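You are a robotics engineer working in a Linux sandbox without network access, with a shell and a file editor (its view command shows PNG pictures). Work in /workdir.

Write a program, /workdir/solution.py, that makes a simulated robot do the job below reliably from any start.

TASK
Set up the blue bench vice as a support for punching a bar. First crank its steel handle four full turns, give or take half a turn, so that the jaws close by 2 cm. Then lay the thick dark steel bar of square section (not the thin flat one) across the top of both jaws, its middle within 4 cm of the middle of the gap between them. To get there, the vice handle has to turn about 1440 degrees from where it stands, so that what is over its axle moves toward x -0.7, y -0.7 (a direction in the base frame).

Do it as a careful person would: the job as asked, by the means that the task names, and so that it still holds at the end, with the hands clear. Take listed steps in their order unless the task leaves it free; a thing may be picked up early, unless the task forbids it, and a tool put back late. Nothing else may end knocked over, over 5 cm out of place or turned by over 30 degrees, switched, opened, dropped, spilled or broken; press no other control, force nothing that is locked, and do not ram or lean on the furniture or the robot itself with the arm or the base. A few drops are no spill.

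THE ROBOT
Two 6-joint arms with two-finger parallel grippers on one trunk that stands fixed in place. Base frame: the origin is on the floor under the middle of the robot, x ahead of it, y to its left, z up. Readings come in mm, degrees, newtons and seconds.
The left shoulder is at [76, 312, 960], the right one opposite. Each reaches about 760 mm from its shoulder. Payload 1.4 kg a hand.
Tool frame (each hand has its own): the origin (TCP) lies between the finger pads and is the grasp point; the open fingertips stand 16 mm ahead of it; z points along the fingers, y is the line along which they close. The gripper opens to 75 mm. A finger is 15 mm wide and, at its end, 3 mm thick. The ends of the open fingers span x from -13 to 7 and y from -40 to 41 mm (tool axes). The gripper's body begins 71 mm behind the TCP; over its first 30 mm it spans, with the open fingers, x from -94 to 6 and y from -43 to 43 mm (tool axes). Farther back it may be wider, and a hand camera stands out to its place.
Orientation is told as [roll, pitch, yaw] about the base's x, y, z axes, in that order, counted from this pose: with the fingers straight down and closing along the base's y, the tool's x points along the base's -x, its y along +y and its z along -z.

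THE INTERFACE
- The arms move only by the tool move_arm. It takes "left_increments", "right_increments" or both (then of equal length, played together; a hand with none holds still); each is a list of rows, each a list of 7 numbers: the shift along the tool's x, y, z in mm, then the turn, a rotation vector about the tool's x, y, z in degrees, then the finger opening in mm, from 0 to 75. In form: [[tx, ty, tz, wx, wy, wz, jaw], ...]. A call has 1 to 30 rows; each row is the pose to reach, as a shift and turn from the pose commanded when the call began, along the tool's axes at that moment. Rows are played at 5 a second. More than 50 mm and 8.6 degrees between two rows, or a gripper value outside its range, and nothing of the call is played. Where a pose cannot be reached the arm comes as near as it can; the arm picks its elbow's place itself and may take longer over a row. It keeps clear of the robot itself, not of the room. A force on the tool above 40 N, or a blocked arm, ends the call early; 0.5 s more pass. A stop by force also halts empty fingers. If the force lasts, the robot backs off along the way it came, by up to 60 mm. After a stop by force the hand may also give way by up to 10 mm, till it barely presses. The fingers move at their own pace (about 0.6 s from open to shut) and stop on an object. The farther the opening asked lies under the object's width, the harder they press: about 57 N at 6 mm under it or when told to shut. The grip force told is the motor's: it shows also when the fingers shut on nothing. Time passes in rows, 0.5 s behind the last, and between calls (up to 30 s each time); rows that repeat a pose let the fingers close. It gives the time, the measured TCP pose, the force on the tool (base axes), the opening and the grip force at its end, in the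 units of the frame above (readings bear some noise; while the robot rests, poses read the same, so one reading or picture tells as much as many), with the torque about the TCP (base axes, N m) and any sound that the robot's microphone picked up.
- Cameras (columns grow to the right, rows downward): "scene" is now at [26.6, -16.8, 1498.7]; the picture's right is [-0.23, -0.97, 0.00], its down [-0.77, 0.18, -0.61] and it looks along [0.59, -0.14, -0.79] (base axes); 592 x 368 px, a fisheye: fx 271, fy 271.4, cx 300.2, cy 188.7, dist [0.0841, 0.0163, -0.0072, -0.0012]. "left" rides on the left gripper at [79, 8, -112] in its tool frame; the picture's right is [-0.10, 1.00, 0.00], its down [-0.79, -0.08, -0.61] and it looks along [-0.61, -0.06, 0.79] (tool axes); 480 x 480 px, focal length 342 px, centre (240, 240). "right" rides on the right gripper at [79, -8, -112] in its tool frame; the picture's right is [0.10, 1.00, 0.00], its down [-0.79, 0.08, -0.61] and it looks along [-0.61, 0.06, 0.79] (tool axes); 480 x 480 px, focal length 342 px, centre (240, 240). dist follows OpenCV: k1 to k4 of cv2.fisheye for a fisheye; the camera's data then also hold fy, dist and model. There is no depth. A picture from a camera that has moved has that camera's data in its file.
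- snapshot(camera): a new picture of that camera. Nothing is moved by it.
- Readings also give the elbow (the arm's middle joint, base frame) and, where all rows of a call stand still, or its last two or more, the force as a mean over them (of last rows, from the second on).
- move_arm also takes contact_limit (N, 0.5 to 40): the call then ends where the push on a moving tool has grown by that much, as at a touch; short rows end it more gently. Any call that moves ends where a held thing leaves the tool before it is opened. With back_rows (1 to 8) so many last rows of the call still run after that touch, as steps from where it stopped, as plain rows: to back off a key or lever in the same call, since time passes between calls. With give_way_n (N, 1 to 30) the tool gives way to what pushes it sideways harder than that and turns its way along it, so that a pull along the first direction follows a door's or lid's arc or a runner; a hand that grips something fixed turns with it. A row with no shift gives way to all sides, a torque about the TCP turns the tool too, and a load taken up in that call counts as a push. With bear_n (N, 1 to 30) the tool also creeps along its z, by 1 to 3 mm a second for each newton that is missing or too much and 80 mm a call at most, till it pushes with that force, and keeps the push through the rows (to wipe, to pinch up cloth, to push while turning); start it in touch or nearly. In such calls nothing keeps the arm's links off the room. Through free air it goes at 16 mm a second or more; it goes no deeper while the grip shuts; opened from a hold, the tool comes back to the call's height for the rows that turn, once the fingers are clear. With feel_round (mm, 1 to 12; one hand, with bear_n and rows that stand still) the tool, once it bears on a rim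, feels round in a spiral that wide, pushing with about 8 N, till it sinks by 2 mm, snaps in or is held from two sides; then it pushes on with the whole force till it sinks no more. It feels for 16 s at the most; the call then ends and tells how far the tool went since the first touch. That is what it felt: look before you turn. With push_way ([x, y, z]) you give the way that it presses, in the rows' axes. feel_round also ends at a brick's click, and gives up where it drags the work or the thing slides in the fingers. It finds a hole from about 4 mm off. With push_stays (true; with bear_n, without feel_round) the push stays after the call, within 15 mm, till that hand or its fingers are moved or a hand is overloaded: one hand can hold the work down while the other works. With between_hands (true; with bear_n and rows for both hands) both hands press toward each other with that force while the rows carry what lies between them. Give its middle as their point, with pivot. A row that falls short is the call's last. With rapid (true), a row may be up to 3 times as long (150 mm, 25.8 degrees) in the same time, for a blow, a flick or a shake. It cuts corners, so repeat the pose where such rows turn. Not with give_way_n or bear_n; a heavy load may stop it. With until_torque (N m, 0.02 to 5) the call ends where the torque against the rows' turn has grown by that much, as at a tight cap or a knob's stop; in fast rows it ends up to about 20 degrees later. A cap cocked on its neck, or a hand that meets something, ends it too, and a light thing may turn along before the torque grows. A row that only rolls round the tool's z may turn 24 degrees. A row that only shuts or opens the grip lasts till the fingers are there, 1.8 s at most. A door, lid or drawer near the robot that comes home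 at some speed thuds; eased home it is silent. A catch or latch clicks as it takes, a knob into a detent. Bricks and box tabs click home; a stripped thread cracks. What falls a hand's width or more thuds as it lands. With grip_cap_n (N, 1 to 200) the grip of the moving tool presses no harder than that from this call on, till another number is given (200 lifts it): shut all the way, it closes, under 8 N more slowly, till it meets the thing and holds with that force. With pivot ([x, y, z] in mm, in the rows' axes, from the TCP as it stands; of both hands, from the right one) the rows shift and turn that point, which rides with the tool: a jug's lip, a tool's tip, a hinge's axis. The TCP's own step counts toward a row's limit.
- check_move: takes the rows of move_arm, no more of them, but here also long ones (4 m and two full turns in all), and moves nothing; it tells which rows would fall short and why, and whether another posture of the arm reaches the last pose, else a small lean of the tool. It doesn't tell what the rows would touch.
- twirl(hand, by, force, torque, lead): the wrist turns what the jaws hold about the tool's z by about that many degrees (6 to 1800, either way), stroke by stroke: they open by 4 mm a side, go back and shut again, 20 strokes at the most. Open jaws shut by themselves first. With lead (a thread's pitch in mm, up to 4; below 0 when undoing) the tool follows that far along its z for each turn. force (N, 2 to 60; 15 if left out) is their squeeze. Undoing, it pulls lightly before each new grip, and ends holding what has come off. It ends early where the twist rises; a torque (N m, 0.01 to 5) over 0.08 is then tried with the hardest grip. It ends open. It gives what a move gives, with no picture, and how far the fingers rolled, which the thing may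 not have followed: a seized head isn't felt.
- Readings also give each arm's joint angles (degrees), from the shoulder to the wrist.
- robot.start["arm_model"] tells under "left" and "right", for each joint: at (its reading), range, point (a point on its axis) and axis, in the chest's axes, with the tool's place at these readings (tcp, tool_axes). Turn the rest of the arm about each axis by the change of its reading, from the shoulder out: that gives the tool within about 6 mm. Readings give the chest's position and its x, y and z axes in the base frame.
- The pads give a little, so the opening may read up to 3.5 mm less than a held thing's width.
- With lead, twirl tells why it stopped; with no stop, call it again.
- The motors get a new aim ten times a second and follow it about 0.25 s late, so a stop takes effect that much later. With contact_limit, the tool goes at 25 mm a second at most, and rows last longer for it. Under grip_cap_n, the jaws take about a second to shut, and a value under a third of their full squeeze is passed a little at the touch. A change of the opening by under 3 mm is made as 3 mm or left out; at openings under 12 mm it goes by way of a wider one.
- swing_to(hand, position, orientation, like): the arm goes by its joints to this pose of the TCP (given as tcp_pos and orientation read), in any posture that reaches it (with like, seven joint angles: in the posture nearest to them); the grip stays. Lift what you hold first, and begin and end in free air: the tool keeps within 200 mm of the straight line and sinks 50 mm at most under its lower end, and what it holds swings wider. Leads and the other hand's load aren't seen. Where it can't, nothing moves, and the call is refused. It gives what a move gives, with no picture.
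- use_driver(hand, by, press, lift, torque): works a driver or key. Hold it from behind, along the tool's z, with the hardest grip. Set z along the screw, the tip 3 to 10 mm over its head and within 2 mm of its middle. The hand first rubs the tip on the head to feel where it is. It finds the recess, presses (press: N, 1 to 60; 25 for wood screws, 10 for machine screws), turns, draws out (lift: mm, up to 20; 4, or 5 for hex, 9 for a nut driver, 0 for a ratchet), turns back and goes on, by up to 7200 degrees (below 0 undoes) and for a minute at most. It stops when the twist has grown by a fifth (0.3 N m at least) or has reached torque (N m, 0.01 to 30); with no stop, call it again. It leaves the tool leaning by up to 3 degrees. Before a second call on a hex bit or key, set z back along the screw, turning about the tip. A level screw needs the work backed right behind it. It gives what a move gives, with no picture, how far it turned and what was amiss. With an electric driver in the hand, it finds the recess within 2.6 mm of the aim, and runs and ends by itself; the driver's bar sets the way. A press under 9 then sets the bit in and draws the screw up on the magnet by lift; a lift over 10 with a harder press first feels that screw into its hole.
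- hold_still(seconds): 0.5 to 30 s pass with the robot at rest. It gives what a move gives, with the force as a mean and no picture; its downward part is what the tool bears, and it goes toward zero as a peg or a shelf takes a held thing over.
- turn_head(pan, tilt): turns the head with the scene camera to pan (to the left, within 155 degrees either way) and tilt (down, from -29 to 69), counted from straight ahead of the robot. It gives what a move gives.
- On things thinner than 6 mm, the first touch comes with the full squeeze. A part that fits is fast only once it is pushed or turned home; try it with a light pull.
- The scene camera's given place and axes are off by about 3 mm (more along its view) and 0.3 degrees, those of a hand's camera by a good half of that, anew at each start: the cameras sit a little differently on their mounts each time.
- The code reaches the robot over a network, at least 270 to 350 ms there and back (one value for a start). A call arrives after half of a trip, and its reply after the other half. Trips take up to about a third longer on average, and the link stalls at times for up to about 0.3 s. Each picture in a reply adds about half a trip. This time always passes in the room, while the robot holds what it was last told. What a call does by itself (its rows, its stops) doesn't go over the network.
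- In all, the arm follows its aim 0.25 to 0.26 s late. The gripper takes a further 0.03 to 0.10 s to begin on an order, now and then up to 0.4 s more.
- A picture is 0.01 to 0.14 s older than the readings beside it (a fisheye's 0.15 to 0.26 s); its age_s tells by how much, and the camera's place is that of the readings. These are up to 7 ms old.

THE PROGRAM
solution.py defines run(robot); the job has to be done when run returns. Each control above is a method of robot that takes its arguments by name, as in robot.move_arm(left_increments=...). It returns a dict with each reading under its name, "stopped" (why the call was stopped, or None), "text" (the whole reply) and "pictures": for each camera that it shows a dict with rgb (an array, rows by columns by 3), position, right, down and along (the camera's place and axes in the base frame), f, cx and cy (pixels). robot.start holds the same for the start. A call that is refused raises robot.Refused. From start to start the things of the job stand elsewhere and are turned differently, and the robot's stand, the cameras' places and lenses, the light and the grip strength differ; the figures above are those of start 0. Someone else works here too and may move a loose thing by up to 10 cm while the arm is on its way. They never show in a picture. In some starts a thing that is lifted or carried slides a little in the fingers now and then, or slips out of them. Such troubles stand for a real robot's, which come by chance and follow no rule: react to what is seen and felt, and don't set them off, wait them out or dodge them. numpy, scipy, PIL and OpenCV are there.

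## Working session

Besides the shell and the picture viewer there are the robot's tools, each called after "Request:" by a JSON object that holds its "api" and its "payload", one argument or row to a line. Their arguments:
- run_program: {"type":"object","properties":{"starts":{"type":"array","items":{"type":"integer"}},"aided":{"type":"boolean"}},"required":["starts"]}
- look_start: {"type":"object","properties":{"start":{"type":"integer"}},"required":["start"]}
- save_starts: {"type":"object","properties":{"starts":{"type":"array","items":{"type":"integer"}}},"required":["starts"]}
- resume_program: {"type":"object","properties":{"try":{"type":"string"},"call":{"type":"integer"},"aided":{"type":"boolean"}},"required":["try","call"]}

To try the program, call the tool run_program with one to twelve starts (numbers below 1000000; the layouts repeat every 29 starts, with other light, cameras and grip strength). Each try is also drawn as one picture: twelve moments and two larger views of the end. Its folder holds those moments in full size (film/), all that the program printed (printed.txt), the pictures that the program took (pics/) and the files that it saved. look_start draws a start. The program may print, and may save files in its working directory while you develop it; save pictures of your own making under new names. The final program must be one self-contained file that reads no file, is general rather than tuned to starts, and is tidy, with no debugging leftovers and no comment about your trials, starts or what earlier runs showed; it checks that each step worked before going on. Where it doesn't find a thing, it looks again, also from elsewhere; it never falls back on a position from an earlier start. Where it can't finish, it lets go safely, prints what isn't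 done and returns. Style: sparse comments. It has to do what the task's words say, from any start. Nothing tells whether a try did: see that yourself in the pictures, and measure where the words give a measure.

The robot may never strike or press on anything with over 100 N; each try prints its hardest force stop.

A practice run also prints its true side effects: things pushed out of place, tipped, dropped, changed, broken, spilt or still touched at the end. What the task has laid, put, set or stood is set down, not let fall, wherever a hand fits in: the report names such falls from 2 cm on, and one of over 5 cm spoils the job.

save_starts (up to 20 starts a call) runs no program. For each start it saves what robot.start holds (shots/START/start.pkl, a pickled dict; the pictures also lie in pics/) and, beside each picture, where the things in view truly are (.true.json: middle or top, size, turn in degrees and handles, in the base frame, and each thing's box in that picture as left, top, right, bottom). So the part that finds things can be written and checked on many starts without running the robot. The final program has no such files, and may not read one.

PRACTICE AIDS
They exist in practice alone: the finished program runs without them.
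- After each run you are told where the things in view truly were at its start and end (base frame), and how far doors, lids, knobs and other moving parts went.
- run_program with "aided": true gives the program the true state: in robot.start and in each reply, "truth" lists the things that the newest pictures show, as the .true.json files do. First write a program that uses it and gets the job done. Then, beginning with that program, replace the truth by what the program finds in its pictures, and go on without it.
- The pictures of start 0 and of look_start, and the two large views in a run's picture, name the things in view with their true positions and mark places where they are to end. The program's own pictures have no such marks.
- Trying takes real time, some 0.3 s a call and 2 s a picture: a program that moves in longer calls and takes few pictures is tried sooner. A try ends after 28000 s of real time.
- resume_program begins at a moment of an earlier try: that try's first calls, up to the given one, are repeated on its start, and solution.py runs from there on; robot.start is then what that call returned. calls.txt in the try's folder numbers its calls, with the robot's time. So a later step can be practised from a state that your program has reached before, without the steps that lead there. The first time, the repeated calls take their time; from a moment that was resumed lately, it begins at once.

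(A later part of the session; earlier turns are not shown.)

```bash
cd /workdir; ls; ls src dev; wc -l src/*; cat dev/build.sh; cat src/00_head.py src/10_shapes.py
```

```text
dev
pics
runs
shots
solution.py
src
start0
dev:
P.json
armlib.py
ba0.py
ba1.py
build.sh
cam0.pkl
exp1.py
exp2.py
exp3.py
exp4.py
exp5.py
grip.py
harness.py
kin.py
lib.py
model0.py
mont.py
reach.py
showlog.py
t_S.py
t_hand.py
t_kin.py
t_plan.py
t_stiff.py
t_vice.py
tab.py
util.py
views.py
vis.py
ws.py
z.py

src:
00_head.py
10_shapes.py
20_views.py
30_kin.py
40_arm.py
50_crank.py
   71 src/00_head.py
  109 src/10_shapes.py
  244 src/20_views.py
   65 src/30_kin.py
  172 src/40_arm.py
  131 src/50_crank.py
  792 total
#!/bin/bash
cd /workdir; cat src/[0-8]*.py > dev/lib.py; cat dev/lib.py ${1:-src/90_run.py} dev/harness.py > solution.py
"""Crank a bench vice four turns shut, then lay the square steel bar across its jaws.

Lengths are in mm, angles in degrees. The vice's own axes start on its axle at the face of the
open jaw: x runs along the screw into the vice, z is up.
"""
from itertools import product

import cv2
import numpy as np
from numpy.lib.stride_tricks import sliding_window_view
from scipy.spatial.transform import Rotation

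TURNS = 4
LEAD = 5.0
BENCH_Z = 760.0
BENCH_EDGE = 56.0
AXLE_HEIGHT = 50.0
JAW_TOP = 76.0
MOVING_FACE, FIXED_FACE = 46.5, 79.5
ROD_X = -21.0
BAR_LENGTH, BAR_SIDE = 150.0, 22.0

X, Y, Z = np.eye(3)
DOWN = np.diag([-1.0, 1.0, -1.0])
JOINT_STIFFNESS = np.array([85.0, 85.0, 85.0, 12.0, 12.0, 12.0])


class Trouble(Exception):
    pass


def unit(v):
    return np.asarray(v, float) / np.linalg.norm(v)


def rot(axis, degrees):
    x, y, z = axis
    K = np.array([[0, -z, y], [z, 0, -x], [-y, x, 0]])
    a = np.radians(degrees)[..., None, None]
    return np.eye(3) + np.sin(a) * K + (1 - np.cos(a)) * K @ K


def apply(R, v):
    return (R @ np.asarray(v, float)[..., None])[..., 0]


def rotvec(R):
    return np.degrees(cv2.Rodrigues(R)[0].ravel())


def turned(vector):
    return cv2.Rodrigues(np.radians(vector))[0]


def wrap(degrees, period=360):
    return (degrees + period / 2) % period - period / 2


def heading(v):
    v = np.asarray(v)
    return np.degrees(np.arctan2(v[..., 1], v[..., 0]))


def grid(*ranges):
    return np.array(list(product(*ranges)), float).T


def tool_axes(reply, side):
    return Rotation.from_euler("xyz", reply[side + "_orientation"], degrees=True).as_matrix() @ DOWN


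# ---- shapes of the things ----

def block(x, half, z, painted, top_x=None, top_half=None):
    def level(x, h, z):
        return np.array([[x[0], -h, z], [x[1], -h, z], [x[1], h, z], [x[0], h, z]], float)
    return level(x, half, z[0]), level(top_x or x, top_half or half, z[1]), painted


def rod(a, b, radius, side):
    angles = np.arange(16) * np.pi / 8
    ring = radius * (np.outer(np.cos(angles), side) + np.outer(np.sin(angles), np.cross(unit(b - a), side)))
    return a + ring, b + ring, False


def vice_solids(travel=0.0, angle=0.0):
    c, d = ROD_X * X, rot(X, angle) @ Y
    moving = [
        rod(-34.7 * X, 2 * X, 12.2, d), rod(c - 70.3 * d, c + 70.3 * d, 5.0, X),
        rod(c + 70.3 * d, c + 78.7 * d, 7.4, X), rod(c - 70.3 * d, c - 78.7 * d, 7.4, X),
        block((1, 28.3), 28.9, (-22.8, 54.5), True, top_half=40.6),
        block((1, 39.6), 48.2, (54.5, JAW_TOP), True, (18.2, 39.6)),
        block((39.6, MOVING_FACE), 48.2, (54.5, JAW_TOP), False),
        block((28.3, 110), 19.5, (-20, 15.8), False)]
    fixed = [
        block((FIXED_FACE, 86.7), 48.2, (54.5, JAW_TOP), False),
        block((86.7, 126.8), 48.2, (54.5, JAW_TOP), True, (86.7, 108.2)),
        block((93.7, 137.7), 34.9, (30.5, 54.5), True, (93.7, 127.3), 43.2),
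        block((95.9, 179.4), 32.7, (-39.4, 30.5), True, top_half=35),
        block((144.7, 179.8), 28, (30.5, 38.6), False),
        block((80.8, 204.2), 73.4, (-AXLE_HEIGHT, -39.4), True)]
    return [(a + travel * X, b + travel * X, painted) for a, b, painted in moving] + fixed


def bar_solids():
    return [block((-BAR_LENGTH / 2, BAR_LENGTH / 2), BAR_SIDE / 2, (-BAR_SIDE / 2, BAR_SIDE / 2), True)]


def corners(solids):
    return np.concatenate([np.r_[a, b] for a, b, _ in solids])


class Shape:
    """Faces and edges of convex solids, each given by two outlines; `cue` weighs (light, blue) for their paint."""

    def __init__(self, solids, cue):
        self.cue, self.corners = np.array(cue, np.float32), corners(solids)
        self.painted = np.array([painted for _, _, painted in solids])
        faces, edges, self.first, base = [], [], [], 0
        for outline, _, _ in solids:
            n, f = len(outline), len(faces)
            self.first.append(f)
            faces += [(b, b + n // 3, b + 2 * n // 3, b) for b in (base, base + n)]
            for k in range(n):
                i, j, side = base + k, base + (k + 1) % n, f + 2 + k
                faces.append((i, j, j + n, i + n))
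                edges += [(i, j, f, side, 0), (i + n, j + n, f + 1, side, 0),
                          (i, i + n, side, f + 2 + (k - 1) % n, n > 4)]
            base += 2 * n
        self.faces, self.edges, self.outward = np.array(faces), np.array(edges), 1.0
        owner = np.searchsorted(self.first, np.arange(len(faces)), "right") - 1
        middles = np.array([np.r_[a, b].mean(0) for a, b, _ in solids])
        normal, offset = self.planes(self.corners)
        self.outward = np.sign(offset - (normal * middles[owner]).sum(1))

    def planes(self, V):
        a, b, c, d = V[self.faces.T]
        normal = np.cross(c - a, d - b)
        normal *= (self.outward / np.linalg.norm(normal, axis=1))[:, None]
        return normal, (normal * a).sum(1)

    def cast(self, V, rays, shrink=0.0):
        """How far along each ray from the camera the first solid begins, and which one it is."""
        normal, offset = self.planes(V)
        slope = rays @ normal.T + 1e-9
        t = (offset - shrink) / slope
        enter = np.maximum.reduceat(np.where(slope < 0, t, 0), self.first, axis=1)
        leave = np.minimum.reduceat(np.where(slope > 0, t, np.inf), self.first, axis=1)
        enter[enter >= leave] = np.inf
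        return enter.min(1), enter.argmin(1)

    def outline(self, V, view, gap=3.0):
        """Points on the visible edges as (corner, corner, share), with their pixels and normals."""
        facing = self.planes(V)[1] < 0
        i, j, f, g, smooth = self.edges.T
        seen = np.where(smooth, facing[f] ^ facing[g], facing[f] | facing[g]) & (np.minimum(V[i, 2], V[j, 2]) > 10)
        i, j = i[seen], j[seen]
        along = view.project(V[j]) - view.project(V[i])
        length = np.linalg.norm(along, axis=1) + 1e-9
        count = np.round(length / gap).astype(int).clip(1, 200)
        edge = np.repeat(np.arange(len(i)), count)
        t = ((np.arange(len(edge)) - (np.cumsum(count) - count)[edge] + 0.5) / count[edge])[:, None]
        points = V[i[edge]] + t * (V[j[edge]] - V[i[edge]])
        free = self.cast(V, points, 0.2)[0] > 1
        edge = edge[free]
        normal = along[edge, ::-1] * [1, -1] / length[edge, None]
        return (i[edge], j[edge], t[free]), view.project(points[free]), normal

    def patches(self, V, view, uv, normal):
        """Pixels beside the edges: those on the paint and those off it."""
        uv = np.concatenate([uv + s * normal for s in (-7, -3, 3, 7)])
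        depth, solid = self.cast(V, view.rays(uv))
        on = np.isfinite(depth) & self.painted[solid]
        return uv[on], uv[~on]


VICE = Shape(vice_solids(), (0.0, 1.0))
BAR = Shape(bar_solids(), (-0.5, 0.5))
```

```bash
cd /workdir; cat src/20_views.py
```

```text
# ---- pictures ----

def sample(image, uv):
    uv = np.asarray(uv, np.float32)
    if uv.size == 0:
        return np.zeros(uv.shape[:-1] + image.shape[2:], np.float32)
    u, v = np.atleast_2d(uv[..., 0]), np.atleast_2d(uv[..., 1])
    return cv2.remap(image, u, v, cv2.INTER_LINEAR).reshape(uv.shape[:-1] + image.shape[2:])


def blur(image, sigma):
    return cv2.GaussianBlur(image, (0, 0), sigma)


def camera_axes(picture):
    return Rotation.from_matrix([picture["right"], picture["down"], picture["along"]]).as_matrix()


class View:
    """A pinhole picture as light and blueness, with a mask of where it shows the room."""

    def __init__(self, rgb, axes, position, f, centre, clear):
        self.rgb, self.axes, self.position, self.f, self.centre = rgb, axes, position, f, np.array(centre)
        self.clear = clear.astype(np.float32)
        r, g, b = np.log(rgb.astype(np.float32) + 12).transpose(2, 0, 1)
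        self.tone = np.dstack([blur((r + g + b) / 3, 0.8), 1.5 * blur((g + b) / 2 - r, 1.0)])
        self.stacks = {}

    def local(self, points):
        return (points - self.position) @ self.axes.T

    def project(self, points):
        return self.f * points[..., :2] / np.maximum(points[..., 2:], 1e-3) + self.centre

    def rays(self, uv):
        return np.concatenate([(uv - self.centre) / self.f, np.ones(uv.shape[:-1] + (1,))], -1)

    def on_level(self, uv, z):
        ray = self.rays(np.asarray(uv, float)) @ self.axes
        return self.position + ray * (z - self.position[2]) / ray[..., 2:]

    def stack(self, shape, cell):
        """Coarse maps: edge strength in eight directions, the shape's paint cue, and the mask."""
        if (shape, cell) not in self.stacks:
            gx, gy = (cv2.Sobel(self.tone, cv2.CV_32F, *order) / 4 for order in ((1, 0), (0, 1)))
            slopes = [np.linalg.norm(np.cos(a) * gx + np.sin(a) * gy, axis=2) for a in np.arange(8) * np.pi / 8]
            slopes = [(s / (s + 0.15)).astype(np.float32) for s in slopes]
            near = np.ones((cell + 1 - cell % 2,) * 2, np.uint8)
            maps = [cv2.dilate((slopes[k] - slopes[k - 4]).clip(0), near) for k in range(8)]
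            maps = [m * self.clear + 0.2 * (1 - self.clear) for m in maps]
            maps += [self.tone @ shape.cue * self.clear, self.clear]
            self.stacks[shape, cell] = np.array([blur(m, 0.6 * cell)[::cell, ::cell] for m in maps])
        return self.stacks[shape, cell]


def overhead(picture, scale=2.0):
    """The head camera's fisheye picture, redrawn as if it looked straight down on the bench."""
    position = np.array(picture["position"])
    x, y = np.meshgrid(np.arange(1000, 0, -scale), np.arange(900, -900, -scale), indexing="ij")
    ray = (np.dstack([x, y, np.full_like(x, BENCH_Z)]) - position) @ camera_axes(picture).T
    r = np.hypot(ray[..., 0], ray[..., 1]) + 1e-9
    angle = np.arctan2(r, ray[..., 2])
    k = angle * (1 + sum(c * angle ** (2 * n + 2) for n, c in enumerate(picture["dist"]))) / r
    u = (picture["f"] * k * ray[..., 0] + picture["cx"] - 0.5).astype(np.float32)
    v = (picture["fy"] * k * ray[..., 1] + picture["cy"] - 0.5).astype(np.float32)
    height, width = picture["rgb"].shape[:2]
    clear = (u > 1) & (u < width - 2) & (v > 1) & (v < height - 2) & (angle < 1.05)
    return View(cv2.remap(picture["rgb"], u, v, cv2.INTER_CUBIC), np.array([-Y, -X, -Z]), position,
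                (position[2] - BENCH_Z) / scale, (np.array([900, 1000]) - position[1::-1]) / scale, clear)


def hand_view(picture, mount, opening):
    """A hand camera's picture in the tool's axes, with the gripper masked out."""
    rgb = picture["rgb"]
    view = View(rgb, *mount, picture["f"], (picture["cx"] - 0.5, picture["cy"] - 0.5), np.ones(rgb.shape[:2]))
    sections = ((16, (-9, 6), 3), (-61, (-70, 6), 24))
    parts = [[(x, s * (opening / 2 + y), z) for z, xs, thick in sections for x in xs for y in (0, thick)] for s in (-1, 1)]
    parts.append(list(product((-94, 8), (-90, 90), (-100, -61))))
    blind = np.zeros(rgb.shape[:2], np.uint8)
    for part in parts:
        cv2.fillConvexPoly(blind, cv2.convexHull(view.project(view.local(np.array(part))).astype(np.int32)), 1)
    view.clear *= 1 - cv2.dilate(blind, np.ones((13, 13), np.uint8))
    return view


# ---- fitting shapes to pictures ----

def best_shift(view, shape, V, reach, cell):
    """The shift in pixels, up to `reach`, that best lays the shape on the picture, and its score."""
    stack, n = view.stack(shape, cell), int(reach / cell)
    _, uv, normal = shape.outline(V, view, 2.0 * cell)
    if len(uv) < 8:
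        return -np.inf, np.zeros(2)
    on, off = shape.patches(V, view, uv, normal)
    low = np.round(uv.min(0) / cell).astype(int).clip(-200, 600) - n - 5
    high = np.round(uv.max(0) / cell).astype(int).clip(-200, 600) + n + 6
    size = np.array(stack.shape[:0:-1])
    a, b = low.clip(0, size), high.clip(0, size)
    if (a >= b).any():
        return -np.inf, np.zeros(2)
    part = np.zeros((10, *(high - low)[::-1]), np.float32)
    part[:8] = 0.2
    part[:, a[1] - low[1]:b[1] - low[1], a[0] - low[0]:b[0] - low[0]] = stack[:, a[1]:b[1], a[0]:b[0]]
    windows = sliding_window_view(part, (2 * n + 1,) * 2, (1, 2))

    def total(layer, points):
        at = (np.round(points / cell).astype(int) - low - n).clip(0, np.array(windows.shape[2:0:-1]) - 1)
        return windows[layer, at[:, 1], at[:, 0]].sum(0)

    direction = np.round(np.arctan2(normal[:, 1], normal[:, 0]) * 8 / np.pi).astype(int) % 8
    seen_on, seen_off = total(9, on), total(9, off)
    contrast = total(8, on) / (seen_on + 1e-3) - total(8, off) / (seen_off + 1e-3)
    score = total(direction, uv) / len(uv) + 0.5 * np.tanh(1.5 * contrast) * seen_on / max(len(on), 1)
    row, column = np.unravel_index(score.argmax(), score.shape)
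    return score[row, column], cell * (np.array([column, row]) - n)


def nearest_edges(view, uv, normal, spread):
    """For each point, how far along its normal the picture has an edge, and how clear that is."""
    steps = np.arange(-2 * spread - 2, 2 * spread + 2.1, 0.5)
    line = uv[:, None] + steps[:, None] * normal[:, None]
    along = normal[:, None, ::-1] * [1, -1]
    tone = sum(sample(view.tone, line + s * along) for s in (-1.5, 0, 1.5)) / 3
    slope = np.linalg.norm(tone[:, 4:] - tone[:, :-4], axis=2)
    before, here, after, steps = slope[:, :-2], slope[:, 1:-1], slope[:, 2:], steps[3:-3]
    clear = sample(view.clear, line)[:, 3:-3] > 0.99
    peak = (here >= before) & (here > after) & clear
    best = np.arange(len(uv)), (peak * here / (here + 0.1) * np.exp(-0.5 * (steps / spread) ** 2)).argmax(1)
    a, b, c = before[best], here[best], after[best]
    offset = steps[best[1]] + 0.25 * ((a - c) / np.minimum(a - 2 * b + c, -1e-6)).clip(-1, 1)
    return offset, peak[best] * b ** 2 / (b ** 2 + 0.08 ** 2), clear[:, len(steps) // 2]


class Fit:
    """Parameters x for which the corners place(x) match the picture, held near `mean` by `sigma`."""

    def __init__(self, view, shape, place, x, mean, sigma, spreads=(4, 3, 2, 2, 1.5, 1, 1)):
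        self.view, self.shape, self.place, self.spreads = view, shape, place, spreads
        self.x, self.mean, self.sigma = (np.array(v, float) for v in (x, mean, sigma))
        self.edges = self.contrast = self.seen = self.score = 0.0
        if all(self.improve(spread) for spread in spreads):
            self.judge()

    def improve(self, spread):
        view, prior = self.view, self.sigma ** -2
        (i, j, t), uv, normal = self.shape.outline(view.local(self.place(self.x)), view)
        if len(uv) < 8:
            return False
        offset, weight, _ = nearest_edges(view, uv, normal, spread)
        weight = 0.3 * weight / (1 + (offset / spread) ** 2)
        nudged = [view.local(self.place(self.x + d)) for d in 0.01 * np.eye(len(self.x))]
        J = np.array([((view.project(V[i] + t * (V[j] - V[i])) - uv) * normal).sum(1) / 0.01 for V in nudged])
        pull = J @ (weight * offset) + prior * (self.mean - self.x)
        self.x += np.linalg.solve(J * weight @ J.T + np.diag(prior), pull)
        return True

    def judge(self):
        view, V = self.view, self.view.local(self.place(self.x))
        _, uv, normal = self.shape.outline(V, view)
        if len(uv) < 8:
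            return
        offset, weight, clear = nearest_edges(view, uv, normal, 1.5)
        on, off = (p[sample(view.clear, p) > 0.99] for p in self.shape.patches(V, view, uv, normal))
        if min(len(on), len(off), clear.sum()) >= 8:
            self.seen = clear.mean()
            self.edges = (weight * np.exp(-0.5 * (offset / 1.2) ** 2))[clear].mean()
            step = np.median(sample(view.tone, on), 0) - np.median(sample(view.tone, off), 0)
            self.contrast = step @ self.shape.cue
            strain = (((self.x - self.mean) / self.sigma) ** 2).sum()
            self.score = self.edges + 0.3 * np.tanh(2 * self.contrast) - 0.003 * strain

    def retried(self, changes):
        """The best of this fit and those begun at x plus each of the changes."""
        others = [Fit(self.view, self.shape, self.place, self.x + change, self.mean, self.sigma, self.spreads)
                  for change in changes]
        return max([self] + others, key=lambda fit: fit.score)


def level_pose(x, z):
    return np.array([x[0], x[1], z]), rot(Z, x[2])


def put(points, p, R):
    return p + points @ R.T


def peaks(score, count, apart):
    tops = np.argwhere((score == cv2.dilate(score, np.ones((apart, apart), np.uint8))) & (score > 0))
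    return tops[np.argsort(-score[tuple(tops.T)])[:count], ::-1]


def fit_level(view, shape, z, guesses, reach):
    """Fits of an upright thing at height z, best first, from guesses of (x, y, yaw)."""
    def place(x):
        return put(shape.corners, *level_pose(x, z))

    tried = []
    for guess in guesses:
        score, shift = best_shift(view, shape, view.local(place(guess)), reach, 2)
        middle = place(guess).mean(0)
        moved = view.on_level(view.project(view.local(middle)) + shift, middle[2]) - middle
        tried.append((score, guess + moved * [1, 1, 0]))
    tried.sort(key=lambda entry: -entry[0])
    return sorted((Fit(view, shape, place, x, x, (30, 30, 20)) for _, x in tried[:6]), key=lambda fit: -fit.score)


def find_vice(view):
    blue = view.tone[..., 1] * view.clear
    blob = (blur(blue, 14) / (blur(view.clear, 14) + 1e-3) - blur(blue, 40) / (blur(view.clear, 40) + 1e-3)) * view.clear
    guesses = []
    for pixel in peaks(blob, 5, 41):
        middle = view.on_level(pixel, BENCH_Z + 80)
        guesses += [np.r_[(middle - 85 * rot(Z, yaw) @ X)[:2], yaw] for yaw in range(-180, 180, 10)]
    fits = fit_level(view, VICE, BENCH_Z + AXLE_HEIGHT, guesses, 30)
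    return fits[0] if fits else None


def fit_hand(view, shape, place, p, R, more=(), more_sigma=(), slack=1.0):
    """Fit where a hand read as (p, R) truly is to a thing whose corners are place(more).

    The fit's x holds the hand's turn and shift, then `more`.
    """
    def seen(x):
        return (place(x[6:]) - p - x[3:6]) @ turned(x[:3]) @ R

    camera, along = p + R @ view.position, R @ view.axes[2]
    mean, sigma = np.r_[np.zeros(6), more], np.r_[[3.5 * slack] * 3, [9 * slack] * 3, more_sigma]

    def swung(Q, depth):
        return np.r_[rotvec(Q), camera + Q @ (p - camera + depth * along) - p, more]

    tried = []
    for roll, depth in product((-7, -3.5, 0, 3.5, 7), (-14, 0, 14)):
        Q = rot(along, roll * slack)
        V = view.local(seen(swung(Q, depth * slack)))
        score, shift = best_shift(view, shape, V, 80 * slack, 4)
        uv = view.project(V.mean(0)).clip(100, 380)
        before, after = (unit(Q @ R @ (view.rays(pixel) @ view.axes)) for pixel in (uv, uv + shift))
        tried.append((score, swung(turned(np.degrees(np.cross(after, before))) @ Q, depth * slack)))
    tried.sort(key=lambda entry: -entry[0])
    fits = [Fit(view, shape, seen, x, mean, sigma, (8, 6, 4, 3, 2, 2, 1.5, 1, 1)) for _, x in tried[:5]]
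    return max(fits, key=lambda fit: fit.score)
```

```bash
cd /workdir; cat src/30_kin.py src/40_arm.py
```

```text
# ---- arms ----

class Kinematics:
    """Base yaw, three parallel pitch joints, and a wrist whose yaw and roll axes meet."""

    def __init__(self, start, side):
        model, chest = start["arm_model"][side], np.array(start["chest axes"])
        self.at = np.array(model["at"], float)
        self.low, self.high = np.array(model["range"], float).T
        self.joints = np.flatnonzero(self.high > self.low)
        self.points = (start["chest position"] + np.array(model["point"]) @ chest)[self.joints]
        self.axes = np.array([unit(a) for a in (np.array(model["axis"]) @ chest)[self.joints]])
        self.tcp = start["chest position"] + np.array(model["tcp"]) @ chest
        self.R = Rotation.from_matrix((np.array(model["tool_axes"]) @ chest).T).as_matrix()
        square = self.at.copy()
        square[self.joints[4]] = 90.0
        self.tcp, self.R, self.points, self.axes = self.forward(square)
        self.at = square
        pitch, yaw, roll = self.axes[3:]
        self.wrist = self.points[5] + roll * ((self.points[4] - self.points[5]) @ roll)
        self.basis = Rotation.from_matrix(np.c_[pitch, yaw, np.cross(pitch, yaw)]).as_matrix()
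        self.base = self.points[0]

    def forward(self, q):
        """The tool's place and axes, and each joint's, for arrays of joint angles."""
        R, t, points, axes = rot(Z, np.zeros(q.shape[:-1])), np.zeros(3), [], []
        for point, axis, joint in zip(self.points, self.axes, self.joints):
            points.append(R @ point + t)
            axes.append(R @ axis)
            Q = rot(axis, q[..., joint] - self.at[joint])
            t, R = t + apply(R, point - Q @ point), R @ Q
        return R @ self.tcp + t, R @ self.R, np.stack(points, -2), np.stack(axes, -2)

    def compliance(self, q):
        """How far the TCP gives, in mm for each newton."""
        p, _, points, axes = self.forward(q)
        J = np.cross(axes, p - points)
        return J.T @ (J / JOINT_STIFFNESS[:, None]) / 1000

    def inverse(self, p, R):
        """Joint angles for arrays of poses, and how many degrees each is from its nearest limit."""
        def flat(v):
            return (v @ self.basis)[..., 1] + 1j * (v @ self.basis)[..., 2]

        shape = np.broadcast_shapes(np.shape(p)[:-1], np.shape(R)[:-2])
        p, R = np.broadcast_to(p, shape + (3,)).reshape(-1, 3), np.broadcast_to(R, shape + (3, 3)).reshape(-1, 3, 3)
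        wrist = p + R @ (self.R.T @ (self.wrist - self.tcp)) - self.base
        yaw = wrap(heading(wrist) - heading(self.wrist - self.base))
        back = rot(Z, -yaw)
        M = self.basis.T @ back @ R @ self.R.T @ self.basis
        pitch, swing, roll = np.arctan2(-M[:, 1, 2], M[:, 2, 2]), np.arcsin(M[:, 0, 2].clip(-1, 1)), np.arctan2(-M[:, 0, 1], M[:, 0, 0])
        upper, fore, hand = flat(np.diff([*self.points[1:4], self.wrist], axis=0))
        reach = flat(apply(back, wrist) + self.base - self.points[1]) - hand * np.exp(1j * pitch)
        cosine = (abs(reach) ** 2 - abs(upper) ** 2 - abs(fore) ** 2) / (2 * abs(upper * fore))
        bend = np.arccos(cosine.clip(-1, 1))
        elbow = bend * np.sign(np.angle(fore / upper)) - np.angle(fore / upper)
        shoulder = np.angle(reach / (upper + fore * np.exp(1j * elbow)))
        q = np.tile(self.at, (len(p), 1))
        q[:, self.joints] += np.degrees(np.c_[np.radians(yaw) * np.sign(self.axes[0, 2]), shoulder, elbow, pitch - shoulder - elbow,
                                              swing, roll * np.sign(self.axes[5] @ self.basis[:, 2])])
        q = wrap(q)
        margin = np.minimum(np.minimum(q - self.low, self.high - q)[:, self.joints].min(1), np.degrees(bend) - 12)
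        return q.reshape(shape + (-1,)), margin.reshape(shape)


def between(a, b, step=40.0, swing=7.0):
    """Poses from just after a up to b, along the straight way."""
    w = rotvec(b[1] @ a[1].T)
    n = int(max(np.linalg.norm(b[0] - a[0]) / step, np.linalg.norm(w) / swing)) + 1
    return [(a[0] + (b[0] - a[0]) * k / n, turned(w * k / n) @ a[1]) for k in range(1, n + 1)]


class Arm:
    """One arm, moved in true poses.

    `shift` and `twist` are what its readings are off by; `sag` and `droop` are what is added to
    the command to make up for the soft joints.
    """

    def __init__(self, robot, side):
        self.robot, self.side, self.kin = robot, side, Kinematics(robot.start, side)
        self.jaw, self.held = 75.0, None
        self.forget()
        self.note(robot.start)
        self.aim = self.p, self.R
        picture = robot.start["pictures"][side]
        self.mount = camera_axes(picture) @ self.R, self.R.T @ (picture["position"] - self.p)

    def forget(self):
        self.shift, self.twist, self.sag, self.droop = np.zeros(3), np.eye(3), np.zeros(3), np.zeros(3)

    def adopt(self, fit):
        self.twist, self.shift = turned(fit.x[:3]), fit.x[3:6].copy()

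    def note(self, reply):
        self.p, self.R = np.array(reply[self.side + "_tcp_pos"], float), tool_axes(reply, self.side)
        self.q = np.array(reply[self.side + "_joint angles"], float)
        self.opening = reply[self.side + "_opening"]

    @property
    def pose(self):
        return self.p + self.shift, self.twist @ self.R

    def as_read(self, p, R):
        return p - self.shift, self.twist.T @ R

    def command(self, p, R):
        return p + self.sag, turned(self.droop) @ R

    def send(self, aims, **options):
        """Play commanded poses; tells whether the arm got through them."""
        for first in range(0, len(aims), 30):
            part, (p0, R0) = aims[first:first + 30], self.aim
            rows = [np.r_[R0.T @ (p - p0), rotvec(R0.T @ R), self.jaw].tolist() for p, R in part]
            reply = self.robot.move_arm(**{self.side + "_increments": rows}, **options)
            self.note(reply)
            self.aim = self.command(self.p, self.R) if reply["stopped"] else part[-1]
            if reply["stopped"]:
                return False
        return True

    def follow(self, poses, step=25.0, **options):
        aims = [self.aim]
        for pose in poses:
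            aims += between(aims[-1], self.command(*self.as_read(*pose)), step)
        return self.send(aims[1:], **options)

    def settle(self, p, R, within=3.0, step=15.0):
        """Go to a pose in free air and take out what the soft joints leave over."""
        for _ in range(4):
            if not self.follow([(p, R)], step):
                return False
            miss, tilt = p - self.pose[0], rotvec(R @ self.pose[1].T)
            if np.linalg.norm(miss) < within and np.linalg.norm(tilt) < 2:
                break
            self.sag, self.droop = (self.sag + 0.8 * miss).clip(-35, 35), (self.droop + 0.7 * tilt).clip(-8, 8)
        return np.linalg.norm(miss) < within + 6

    def swing(self, route, step=40.0):
        """Go through joint angles, along the straight way between the angles."""
        way = np.concatenate([np.linspace(a, b, int(abs(b - a).max() * 2) + 2) for a, b in zip([self.q] + route, route)])
        poses = [self.command(p, R) for p, R in zip(*self.kin.forward(way)[:2])]
        aims = [self.aim]
        for pose, following in zip(poses, poses[1:]):
            if len(between(aims[-1], following, step)) > 1:
                aims += between(aims[-1], pose)
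        return self.send(aims[1:] + between(aims[-1], poses[-1]))

    def grip(self, jaw):
        self.jaw = jaw
        return self.send([self.aim] * 2)

    def look(self):
        picture = self.robot.snapshot(camera=self.side)["pictures"][self.side]
        return hand_view(picture, self.mount, self.opening)

    def parked(self, out=60.0):
        """Joint angles with the hand drawn in high, `out` degrees to its own side."""
        aside = rot(Z, out * np.sign(self.kin.base[1]))
        return self.kin.inverse(self.kin.base * [1, 1, 0] + aside @ [210, 0, 1070], aside @ rot(Y, -25) @ DOWN)[0]

    def balls(self, jaw):
        """Spheres in the tool's axes that cover the hand and what it holds; the fingers come first."""
        y = jaw / 2
        balls = [(x, s * (y + out), z, r) for s in (-1, 1) for x, out, z, r in ((-1, 1, 9, 7), (-12, 5, -20, 16))]
        balls += [(x, s * (y + 10), -55, 15) for s in (-1, 1) for x in (-70, -8)]
        balls += [(x, y, -76, 17) for x in (-80, -44, -8) for y in (-42, 0, 42)]
        balls += [(-44, 0, -120, 34), (-44, 0, -166, 42), (40, 0, -125, 12), (88, self.mount[1][1], -124, 27)]
        if self.held is not None:
            balls += [(*put(x * X, *self.held), BAR_SIDE / 2 + 2) for x in (-64, -32, 0, 32, 64)]
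        return np.array(balls, float)


class Room:
    """The vice's place, and boxes in its axes that the arms keep out of."""

    def __init__(self, origin, axes):
        self.origin, self.axes, far = origin, axes, 2000
        self.boxes = np.array([
            [(BENCH_EDGE, -far, -far), (far, far, -AXLE_HEIGHT)],
            [(0, -49, -AXLE_HEIGHT), (128, 49, JAW_TOP)],
            [(95, -36, -AXLE_HEIGHT), (181, 36, 40)],
            [(80, -74, -AXLE_HEIGHT), (205, 74, -30)],
            [(-35, -80, -13), (7, 80, 13)],
            # Beside and behind the working space the hands stay high.
            [(100, 130, -AXLE_HEIGHT), (far, far, 40)],
            [(380, -far, -AXLE_HEIGHT), (far, far, 60)],
            [(-far, 0, -far), (-335, far, 170)]], float)

    def world(self, local):
        return put(np.asarray(local, float), self.origin, self.axes)

    def local(self, points):
        return (points - self.origin) @ self.axes

    def clearance(self, arm, q, jaw=None, fingers=True):
        """The least distance from the arm, at arrays of joint angles, to the boxes."""
        p, R, joints, _ = arm.kin.forward(q)
        balls = arm.balls(arm.jaw if jaw is None else jaw)[0 if fingers else 4:]
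        hand = p[..., None, :] + balls[:, :3] @ np.swapaxes(R, -1, -2)
        forearm = joints[..., 3:4, :] + np.array([[0], [0.3], [0.6]]) * (joints[..., 2:3, :] - joints[..., 3:4, :])
        points = self.local(np.concatenate([hand, forearm], -2))
        distance = np.full(points.shape[:-1], np.inf)
        for low, high in self.boxes:
            distance = np.minimum(distance, np.linalg.norm(points - points.clip(low, high), axis=-1))
        return (distance - np.r_[balls[:, 3], 42, 42, 42]).min(-1)

    def route(self, arm, goal):
        """Joint angles that lead to the goal with room to spare, by raised stops where needed."""
        def raised(q):
            p, R = arm.kin.forward(q)[:2]
            out = unit((p - arm.kin.base) * [1, 1, 0])
            rise, back, tilt = grid((50, 100, 150, 220), (0, 60), (0, -15, 15, 35))
            stops, margin = arm.kin.inverse(p + np.outer(rise, Z) - np.outer(back, out), rot(np.cross(Z, out), tilt) @ R)
            return [[]] + [[stop] for stop in stops[margin > 8]]

        def leg(a, b):
            key = a.tobytes() + b.tobytes()
            if key not in legs:
                way = np.linspace(a, b, 16)
                length = np.linalg.norm(np.diff(arm.kin.forward(way)[0], axis=0), axis=1).sum() + 2 * abs(b - a).max()
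                room = self.clearance(arm, way)
                wanted = np.minimum(np.minimum(room[0] + np.arange(16), room[-1] + np.arange(16)[::-1]), 40)
                wanted = np.maximum(wanted, min(20, *self.clearance(arm, np.array([arm.q, goal]))))
                legs[key] = length + 40 + 60 * max((wanted - room).max() - 2, 0)
            return legs[key]

        legs = {}
        routes = [a + b + [goal] for a, b in product(raised(arm.q), raised(goal))]
        return min(routes, key=lambda route: sum(leg(a, b) for a, b in zip([arm.q] + route, route)))


def strain(margin):
    """The cost of standing `margin` degrees from a joint's limit."""
    return np.where(margin < 4, np.inf, ((22 - margin).clip(0) / 6) ** 2)
```

```bash
cd /workdir; cat src/50_crank.py dev/exp5.py dev/harness.py dev/t_plan.py dev/util.py
```

```text
# ---- the handle ----

CRANK_RADIUS = 57.0
FINGER_LAG = 10.0
CRANK_POINT = np.array([-2.0, 0.0, 8.0])
FINGER_FORWARD = np.c_[-Z, Y, X] @ rot(Y, -15)


def crank_stance(room, arms):
    """The arm and hand axes that can circle the axle with the shut fingers most nearly along it."""
    pitch, yaw, roll = grid(range(-5, 46, 5), range(-45, 46, 5), range(-180, 180, 15))
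    R = room.axes @ rot(Z, yaw) @ rot(Y, pitch) @ rot(X, roll) @ FINGER_FORWARD
    slant = np.degrees(np.arccos(np.cos(np.radians(pitch)) * np.cos(np.radians(yaw))))
    depth, phase = grid((ROD_X - 40, ROD_X + TURNS * LEAD + 5), range(0, 360, 45))
    ring = room.world(np.outer(depth, X) + rot(X, phase) @ Y * (CRANK_RADIUS + 12))
    camera_height = (R @ [88, 0, -124])[:, 2]
    options = []
    for arm in arms:
        q, margin = arm.kin.inverse(ring - (R @ CRANK_POINT)[:, None], R[:, None])
        cost = (slant / 12) ** 2 + strain(margin.min(1)) + ((60 - camera_height).clip(0) / 50) ** 2
        for k in np.argsort(cost)[:60]:
            if np.isfinite(cost[k]) and room.clearance(arm, q[k, depth < ROD_X], 0, fingers=False).min() > 25:
                options.append((cost[k], arm, R[k]))
                break
    if not options:
        raise Trouble("neither arm can reach round the vice's handle")
    return min(options, key=lambda option: option[0])[1:]


class Crank:
    """Turns the T-handle by pushing one of its ends round with the shut fingertips."""

    def __init__(self, room, arm, R):
        self.room, self.arm, self.R = room, arm, R
        self.travel = self.angle = 0.0

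    def at(self, depth, phase, radius=CRANK_RADIUS):
        """The pose with the fingertips `depth` beyond the rod's middle, `phase` round from its left."""
        point = rot(X, phase) @ [ROD_X + self.travel + depth, radius, 0]
        return self.room.world(point) - self.R @ CRANK_POINT, self.R

    def sight(self, doubt):
        """Fit the hand's place, the jaw's travel and the handle's angle to a hand picture."""
        def place(state):
            return self.room.world(corners(vice_solids(*state)))

        fit = fit_hand(self.arm.look(), VICE, place, self.arm.p, self.arm.R, (self.travel, self.angle), (doubt, 200))
        fit = fit.retried(np.outer(np.arange(-80, 91, 20), np.eye(8)[7]))
        along = np.r_[0, 0, 0, self.room.axes[:, 0], 1, 0]
        fit = fit.retried(np.outer((-2, -1, 1, 2), doubt * along))
        return fit if fit.edges > 0.45 and fit.seen > 0.4 and fit.contrast > 0.08 else None

    def survey(self, enough=2):
        """Look at the vice from a few places before the handle; gives the mean travel and angle."""
        seen = []
        for depth, phase, radius in ((-55, 110, 50), (-60, 150, 45), (-75, 70, 40), (-90, 110, 60), (-70, 0, 0)):
            if not self.arm.follow([self.at(depth, phase, radius)]):
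                raise Trouble("the hand met something in front of the vice")
            fit = self.sight(4.0)
            if fit:
                self.arm.adopt(fit)
                seen.append(fit.x[6:])
            if len(seen) >= enough and np.ptp(np.array(seen)[-enough:, 0]) < 1.2:
                break
        if not seen:
            raise Trouble("the hand camera doesn't make out the vice")
        travel, angle = np.array(seen).T
        return np.median(travel), self.angle + np.median(wrap(angle - self.angle, 180))

    def engage(self, way):
        """Put the fingertips into the handle's sweep, behind its upper end; gives that end's phase."""
        end = 90 + wrap(self.angle - 90 - way * 45, 180) + way * 45
        self.arm.settle(*self.at(-35, end - way * 45))
        fit = self.sight(0.5)
        if fit:
            self.arm.adopt(fit)
        self.arm.follow([self.at(-35, end - way * 45), self.at(2, end - way * 45)], 10, contact_limit=15)
        return end

    def push(self, by):
        """Push the handle on by that many degrees; tells whether the fingers bore on it all the way."""
        arm, axes, way = self.arm, self.room.axes, np.sign(by)
        end, start, sag = self.engage(way), self.angle, arm.sag.copy()
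        phase, goal = end - way * 45, end + by - way * FINGER_LAG
        give = arm.kin.compliance(arm.kin.inverse(*arm.as_read(*self.at(0, 0, 0)))[0])
        stiffness = 2 / np.trace((axes.T @ give @ axes)[1:, 1:])
        force, stalls, slack, firm = np.array([0.0, 1.0, 2.0 * way]), 0, 0, True
        while way * (goal - phase) > 4:
            target = phase + way * min(30, abs(goal - phase))
            poses = [self.at(3, step) for step in np.linspace(phase, target, 4)[1:]]
            leads = give @ axes @ rot(X, np.linspace(phase, target, 4)[1:]) @ force
            if not arm.follow([(p + lead, R) for (p, R), lead in zip(poses, leads)], 40):
                firm = False
                break
            p, R = arm.pose
            tip = self.room.local(p + R @ CRANK_POINT)
            reached = target + wrap(heading(tip[1:]) - target)
            miss = np.array([ROD_X + self.travel + 3 - tip[0], CRANK_RADIUS - np.hypot(*tip[1:]),
                             np.radians(target - reached) * CRANK_RADIUS])
            force[1:] = (force[1:] + 0.5 * stiffness * miss[1:]).clip(-9, 9)
            arm.sag = (arm.sag + axes @ rot(X, reached) @ (miss * [0.4, 0.15, 0.15])).clip(sag - 15, sag + 15)
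            stalls = stalls + 1 if way * (reached - phase) < 0.25 * abs(target - phase) else 0
            slack = slack + 1 if way * force[2] < 0.5 else 0
            phase = reached
            angle = start + way * max(way * (phase - end) + FINGER_LAG, 0)
            self.travel, self.angle = self.travel + (angle - self.angle) * LEAD / 360, angle
            TRACE(self, miss, force)
            if stalls > 3 or slack > 3 or abs(miss[0]) > 14 or abs(miss[1]) > 24:
                firm = False
                break
        arm.sag = sag
        arm.follow([self.at(0, phase - way * 12), self.at(-50, phase - way * 12)], 12)
        return firm

    def turn(self, by):
        """Turn the handle until the count and the jaw's travel both show that many degrees."""
        self.travel, self.angle = first_travel, first_angle = self.survey()
        for _ in range(8):
            left = first_angle + by - self.angle
            if abs(left) < 22:
                return
            firm = self.push(left)
            travel, self.angle = self.survey()
            lost = self.angle - first_angle - (travel - first_travel) * 360 / LEAD
            if abs(lost) > (135 if firm else 90):
                self.angle -= 180 * round(lost / 180)
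            self.travel = first_travel + (self.angle - first_angle) * LEAD / 360
        if abs(first_angle + by - self.angle) > 120:
            raise Trouble("the handle has turned %.0f of %.0f degrees" % (self.angle - first_angle, by))


def run(robot):
    arms=[Arm(robot,'left'),Arm(robot,'right')]
    for arm in arms:
        goal=arm.parked(); up=goal.copy(); up[0]=arm.q[0]; up[6]=arm.q[6]
        arm.swing([up,goal])
    robot.turn_head(pan=0,tilt=55)
    fit=find_vice(overhead(robot.snapshot(camera='scene')['pictures']['scene'])); show('vice',fit)
    room=Room(*level_pose(fit.x,BENCH_Z+AXLE_HEIGHT))
    arm,R=crank_stance(room,arms); print(arm.side,room.axes.T@R@rot(Y,15)@Z,room.axes.T@R@X)
    c=Crank(room,arm,R); arm.jaw=0
    route=room.route(arm,arm.kin.inverse(*c.at(-70,110,50))[0]); print(np.array(route))
    arm.swing(route)
    c.turn(1440)
    arm.forget(); arm.swing(room.route(arm,arm.parked()))
    robot.snapshot(camera='scene')

import pickle
np.set_printoptions(precision=1, suppress=True, linewidth=200)
LOG=[]; TRUTH={}; FITS=[]
class Proxy:
    def __init__(self,robot): self._r=robot; self.start=robot.start; self.Refused=robot.Refused; self.n=0
    def __getattr__(self,name):
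        def call(**kw):
            r=getattr(self._r,name)(**kw); self.n+=1
            for t in r.get('truth',[]): TRUTH[t['name']]=t
            LOG.append((name,kw,r))
            if r.get('stopped'): print('  STOP call',self.n,r['stopped'])
            extra=[l for l in r['text'].split('\n') if not l.startswith(('time','left_','right_','chest','head pan','taken'))]
            if extra: print('  NOTE call',self.n,' | '.join(extra)[:300])
            return r
        return call
def now(): return [TRUTH[k]['now'] for k in ('vice handle','vice jaw') if k in TRUTH]
MISS=[]
def TRACE(c,miss,force): MISS.append(np.r_[c.angle,miss,force[1:],(now() or [0])[0]])
def wrapm(cls,name,after):
    f=getattr(cls,name)
    def g(self,*a,**k):
        r=f(self,*a,**k); after(self,r,*a,**k); return r
    setattr(cls,name,g)
def show(tag,fit):
    if fit is None: print(tag,'NONE'); return
    print(tag,'#%d'%len(FITS),fit.x,'e%.2f c%.2f s%.2f sc%.2f'%(fit.edges,fit.contrast,fit.seen,fit.score),now())
    v=fit.view; FITS.append((tag,len(LOG),v.rgb,v.axes,v.position,v.f,v.centre,v.clear>0.5,v.local(fit.place(fit.x)),fit.shape is VICE))
wrapm(Crank,'sight',lambda s,r,*a:show('sight',r))
def pushed(s,r,*a):
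    M=np.array(MISS[2:] or [np.zeros(7)]); print('push',r,'n',len(MISS),'angle %.0f'%s.angle,'miss min',M[:,1:4].min(0),'max',M[:,1:4].max(0),'force',M[:,4:6].min(0),M[:,4:6].max(0),now())
    if not r: print(np.array(MISS[-8:]))
    LOG.append(('miss',None,list(MISS))); MISS.clear()
wrapm(Crank,'push',pushed)
_run=run
def run(robot):
    try: _run(Proxy(robot))
    finally: pickle.dump((robot.start,LOG,FITS),open('log.pkl','wb'))
from lib import *
from util import *
import time
class Rb:
    def __init__(s,d): s.start=d
for s in [0,2,23,19,15,10,14,27]:
    d=start(s); h=truth(s)['vice handle']; room=Room(np.array(h['pivot']),rot(Z,heading(h['axis'])))
    arms=[Arm(Rb(d),x) for x in ('left','right')]; t0=time.time()
    arm,R=crank_stance(room,arms); c=Crank(room,arm,R); arm.jaw=0; arm.q=arm.parked()
    q,m=arm.kin.inverse(*c.at(-70,110,50)); route=room.route(arm,q)
    print(s,arm.side,np.round(100*room.axes.T@R@rot(Y,15)@Z),np.round(100*room.axes.T@R@X),q,m.round(),len(route),[room.clearance(arm,np.linspace(a,b,20)).min().round() for a,b in zip([arm.q]+route,route)],'%.1fs'%(time.time()-t0),[arm.kin.inverse(*c.at(*k))[1].round().item() for k in ((-55, 110, 50), (-60, 150, 45), (-75, 70, 40), (-90, 110, 60), (-70, 0, 0))])
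import pickle,json,numpy as np,cv2
from PIL import Image
from mont import mont
np.set_printoptions(precision=1,suppress=True,linewidth=200)
def start(s): return pickle.load(open(f'/workdir/shots/{s}/start.pkl','rb'))
def truth(s): return {x['name']:x for x in json.load(open(f'/workdir/shots/{s}/pics/000_scene.true.json'))['things']}
def draw(view,shape,V,size=360,box=None,tag=''):
    _,uv,_=shape.outline(V,view,2)
    if box is None:
        c=(uv.min(0)+uv.max(0))/2; w=int((uv.max(0)-uv.min(0)).max()*1.3+10); box=(c[0]-w/2,c[1]-w/2,w)
    x,y,w=box; k=size/w
    im=(255*(view.rgb/255.)**0.75*(0.7+0.3*view.clear[...,None])).astype(np.uint8)
    im=cv2.warpAffine(im,np.array([[k,0,-k*x],[0,k,-k*y]]),(size,size),flags=cv2.INTER_CUBIC)
    for u in (uv-(x,y))*k:
        if np.abs(u).max()<5000: cv2.circle(im,(int(round(u[0])),int(round(u[1]))),0,(255,0,0),-1)
    cv2.putText(im,tag,(5,18),0,0.5,(255,255,0),1)
    return im
def save(ims,cols,name='v'): Image.fromarray(mont(ims,cols)).save(f'/workdir/pics/{name}.png')
```

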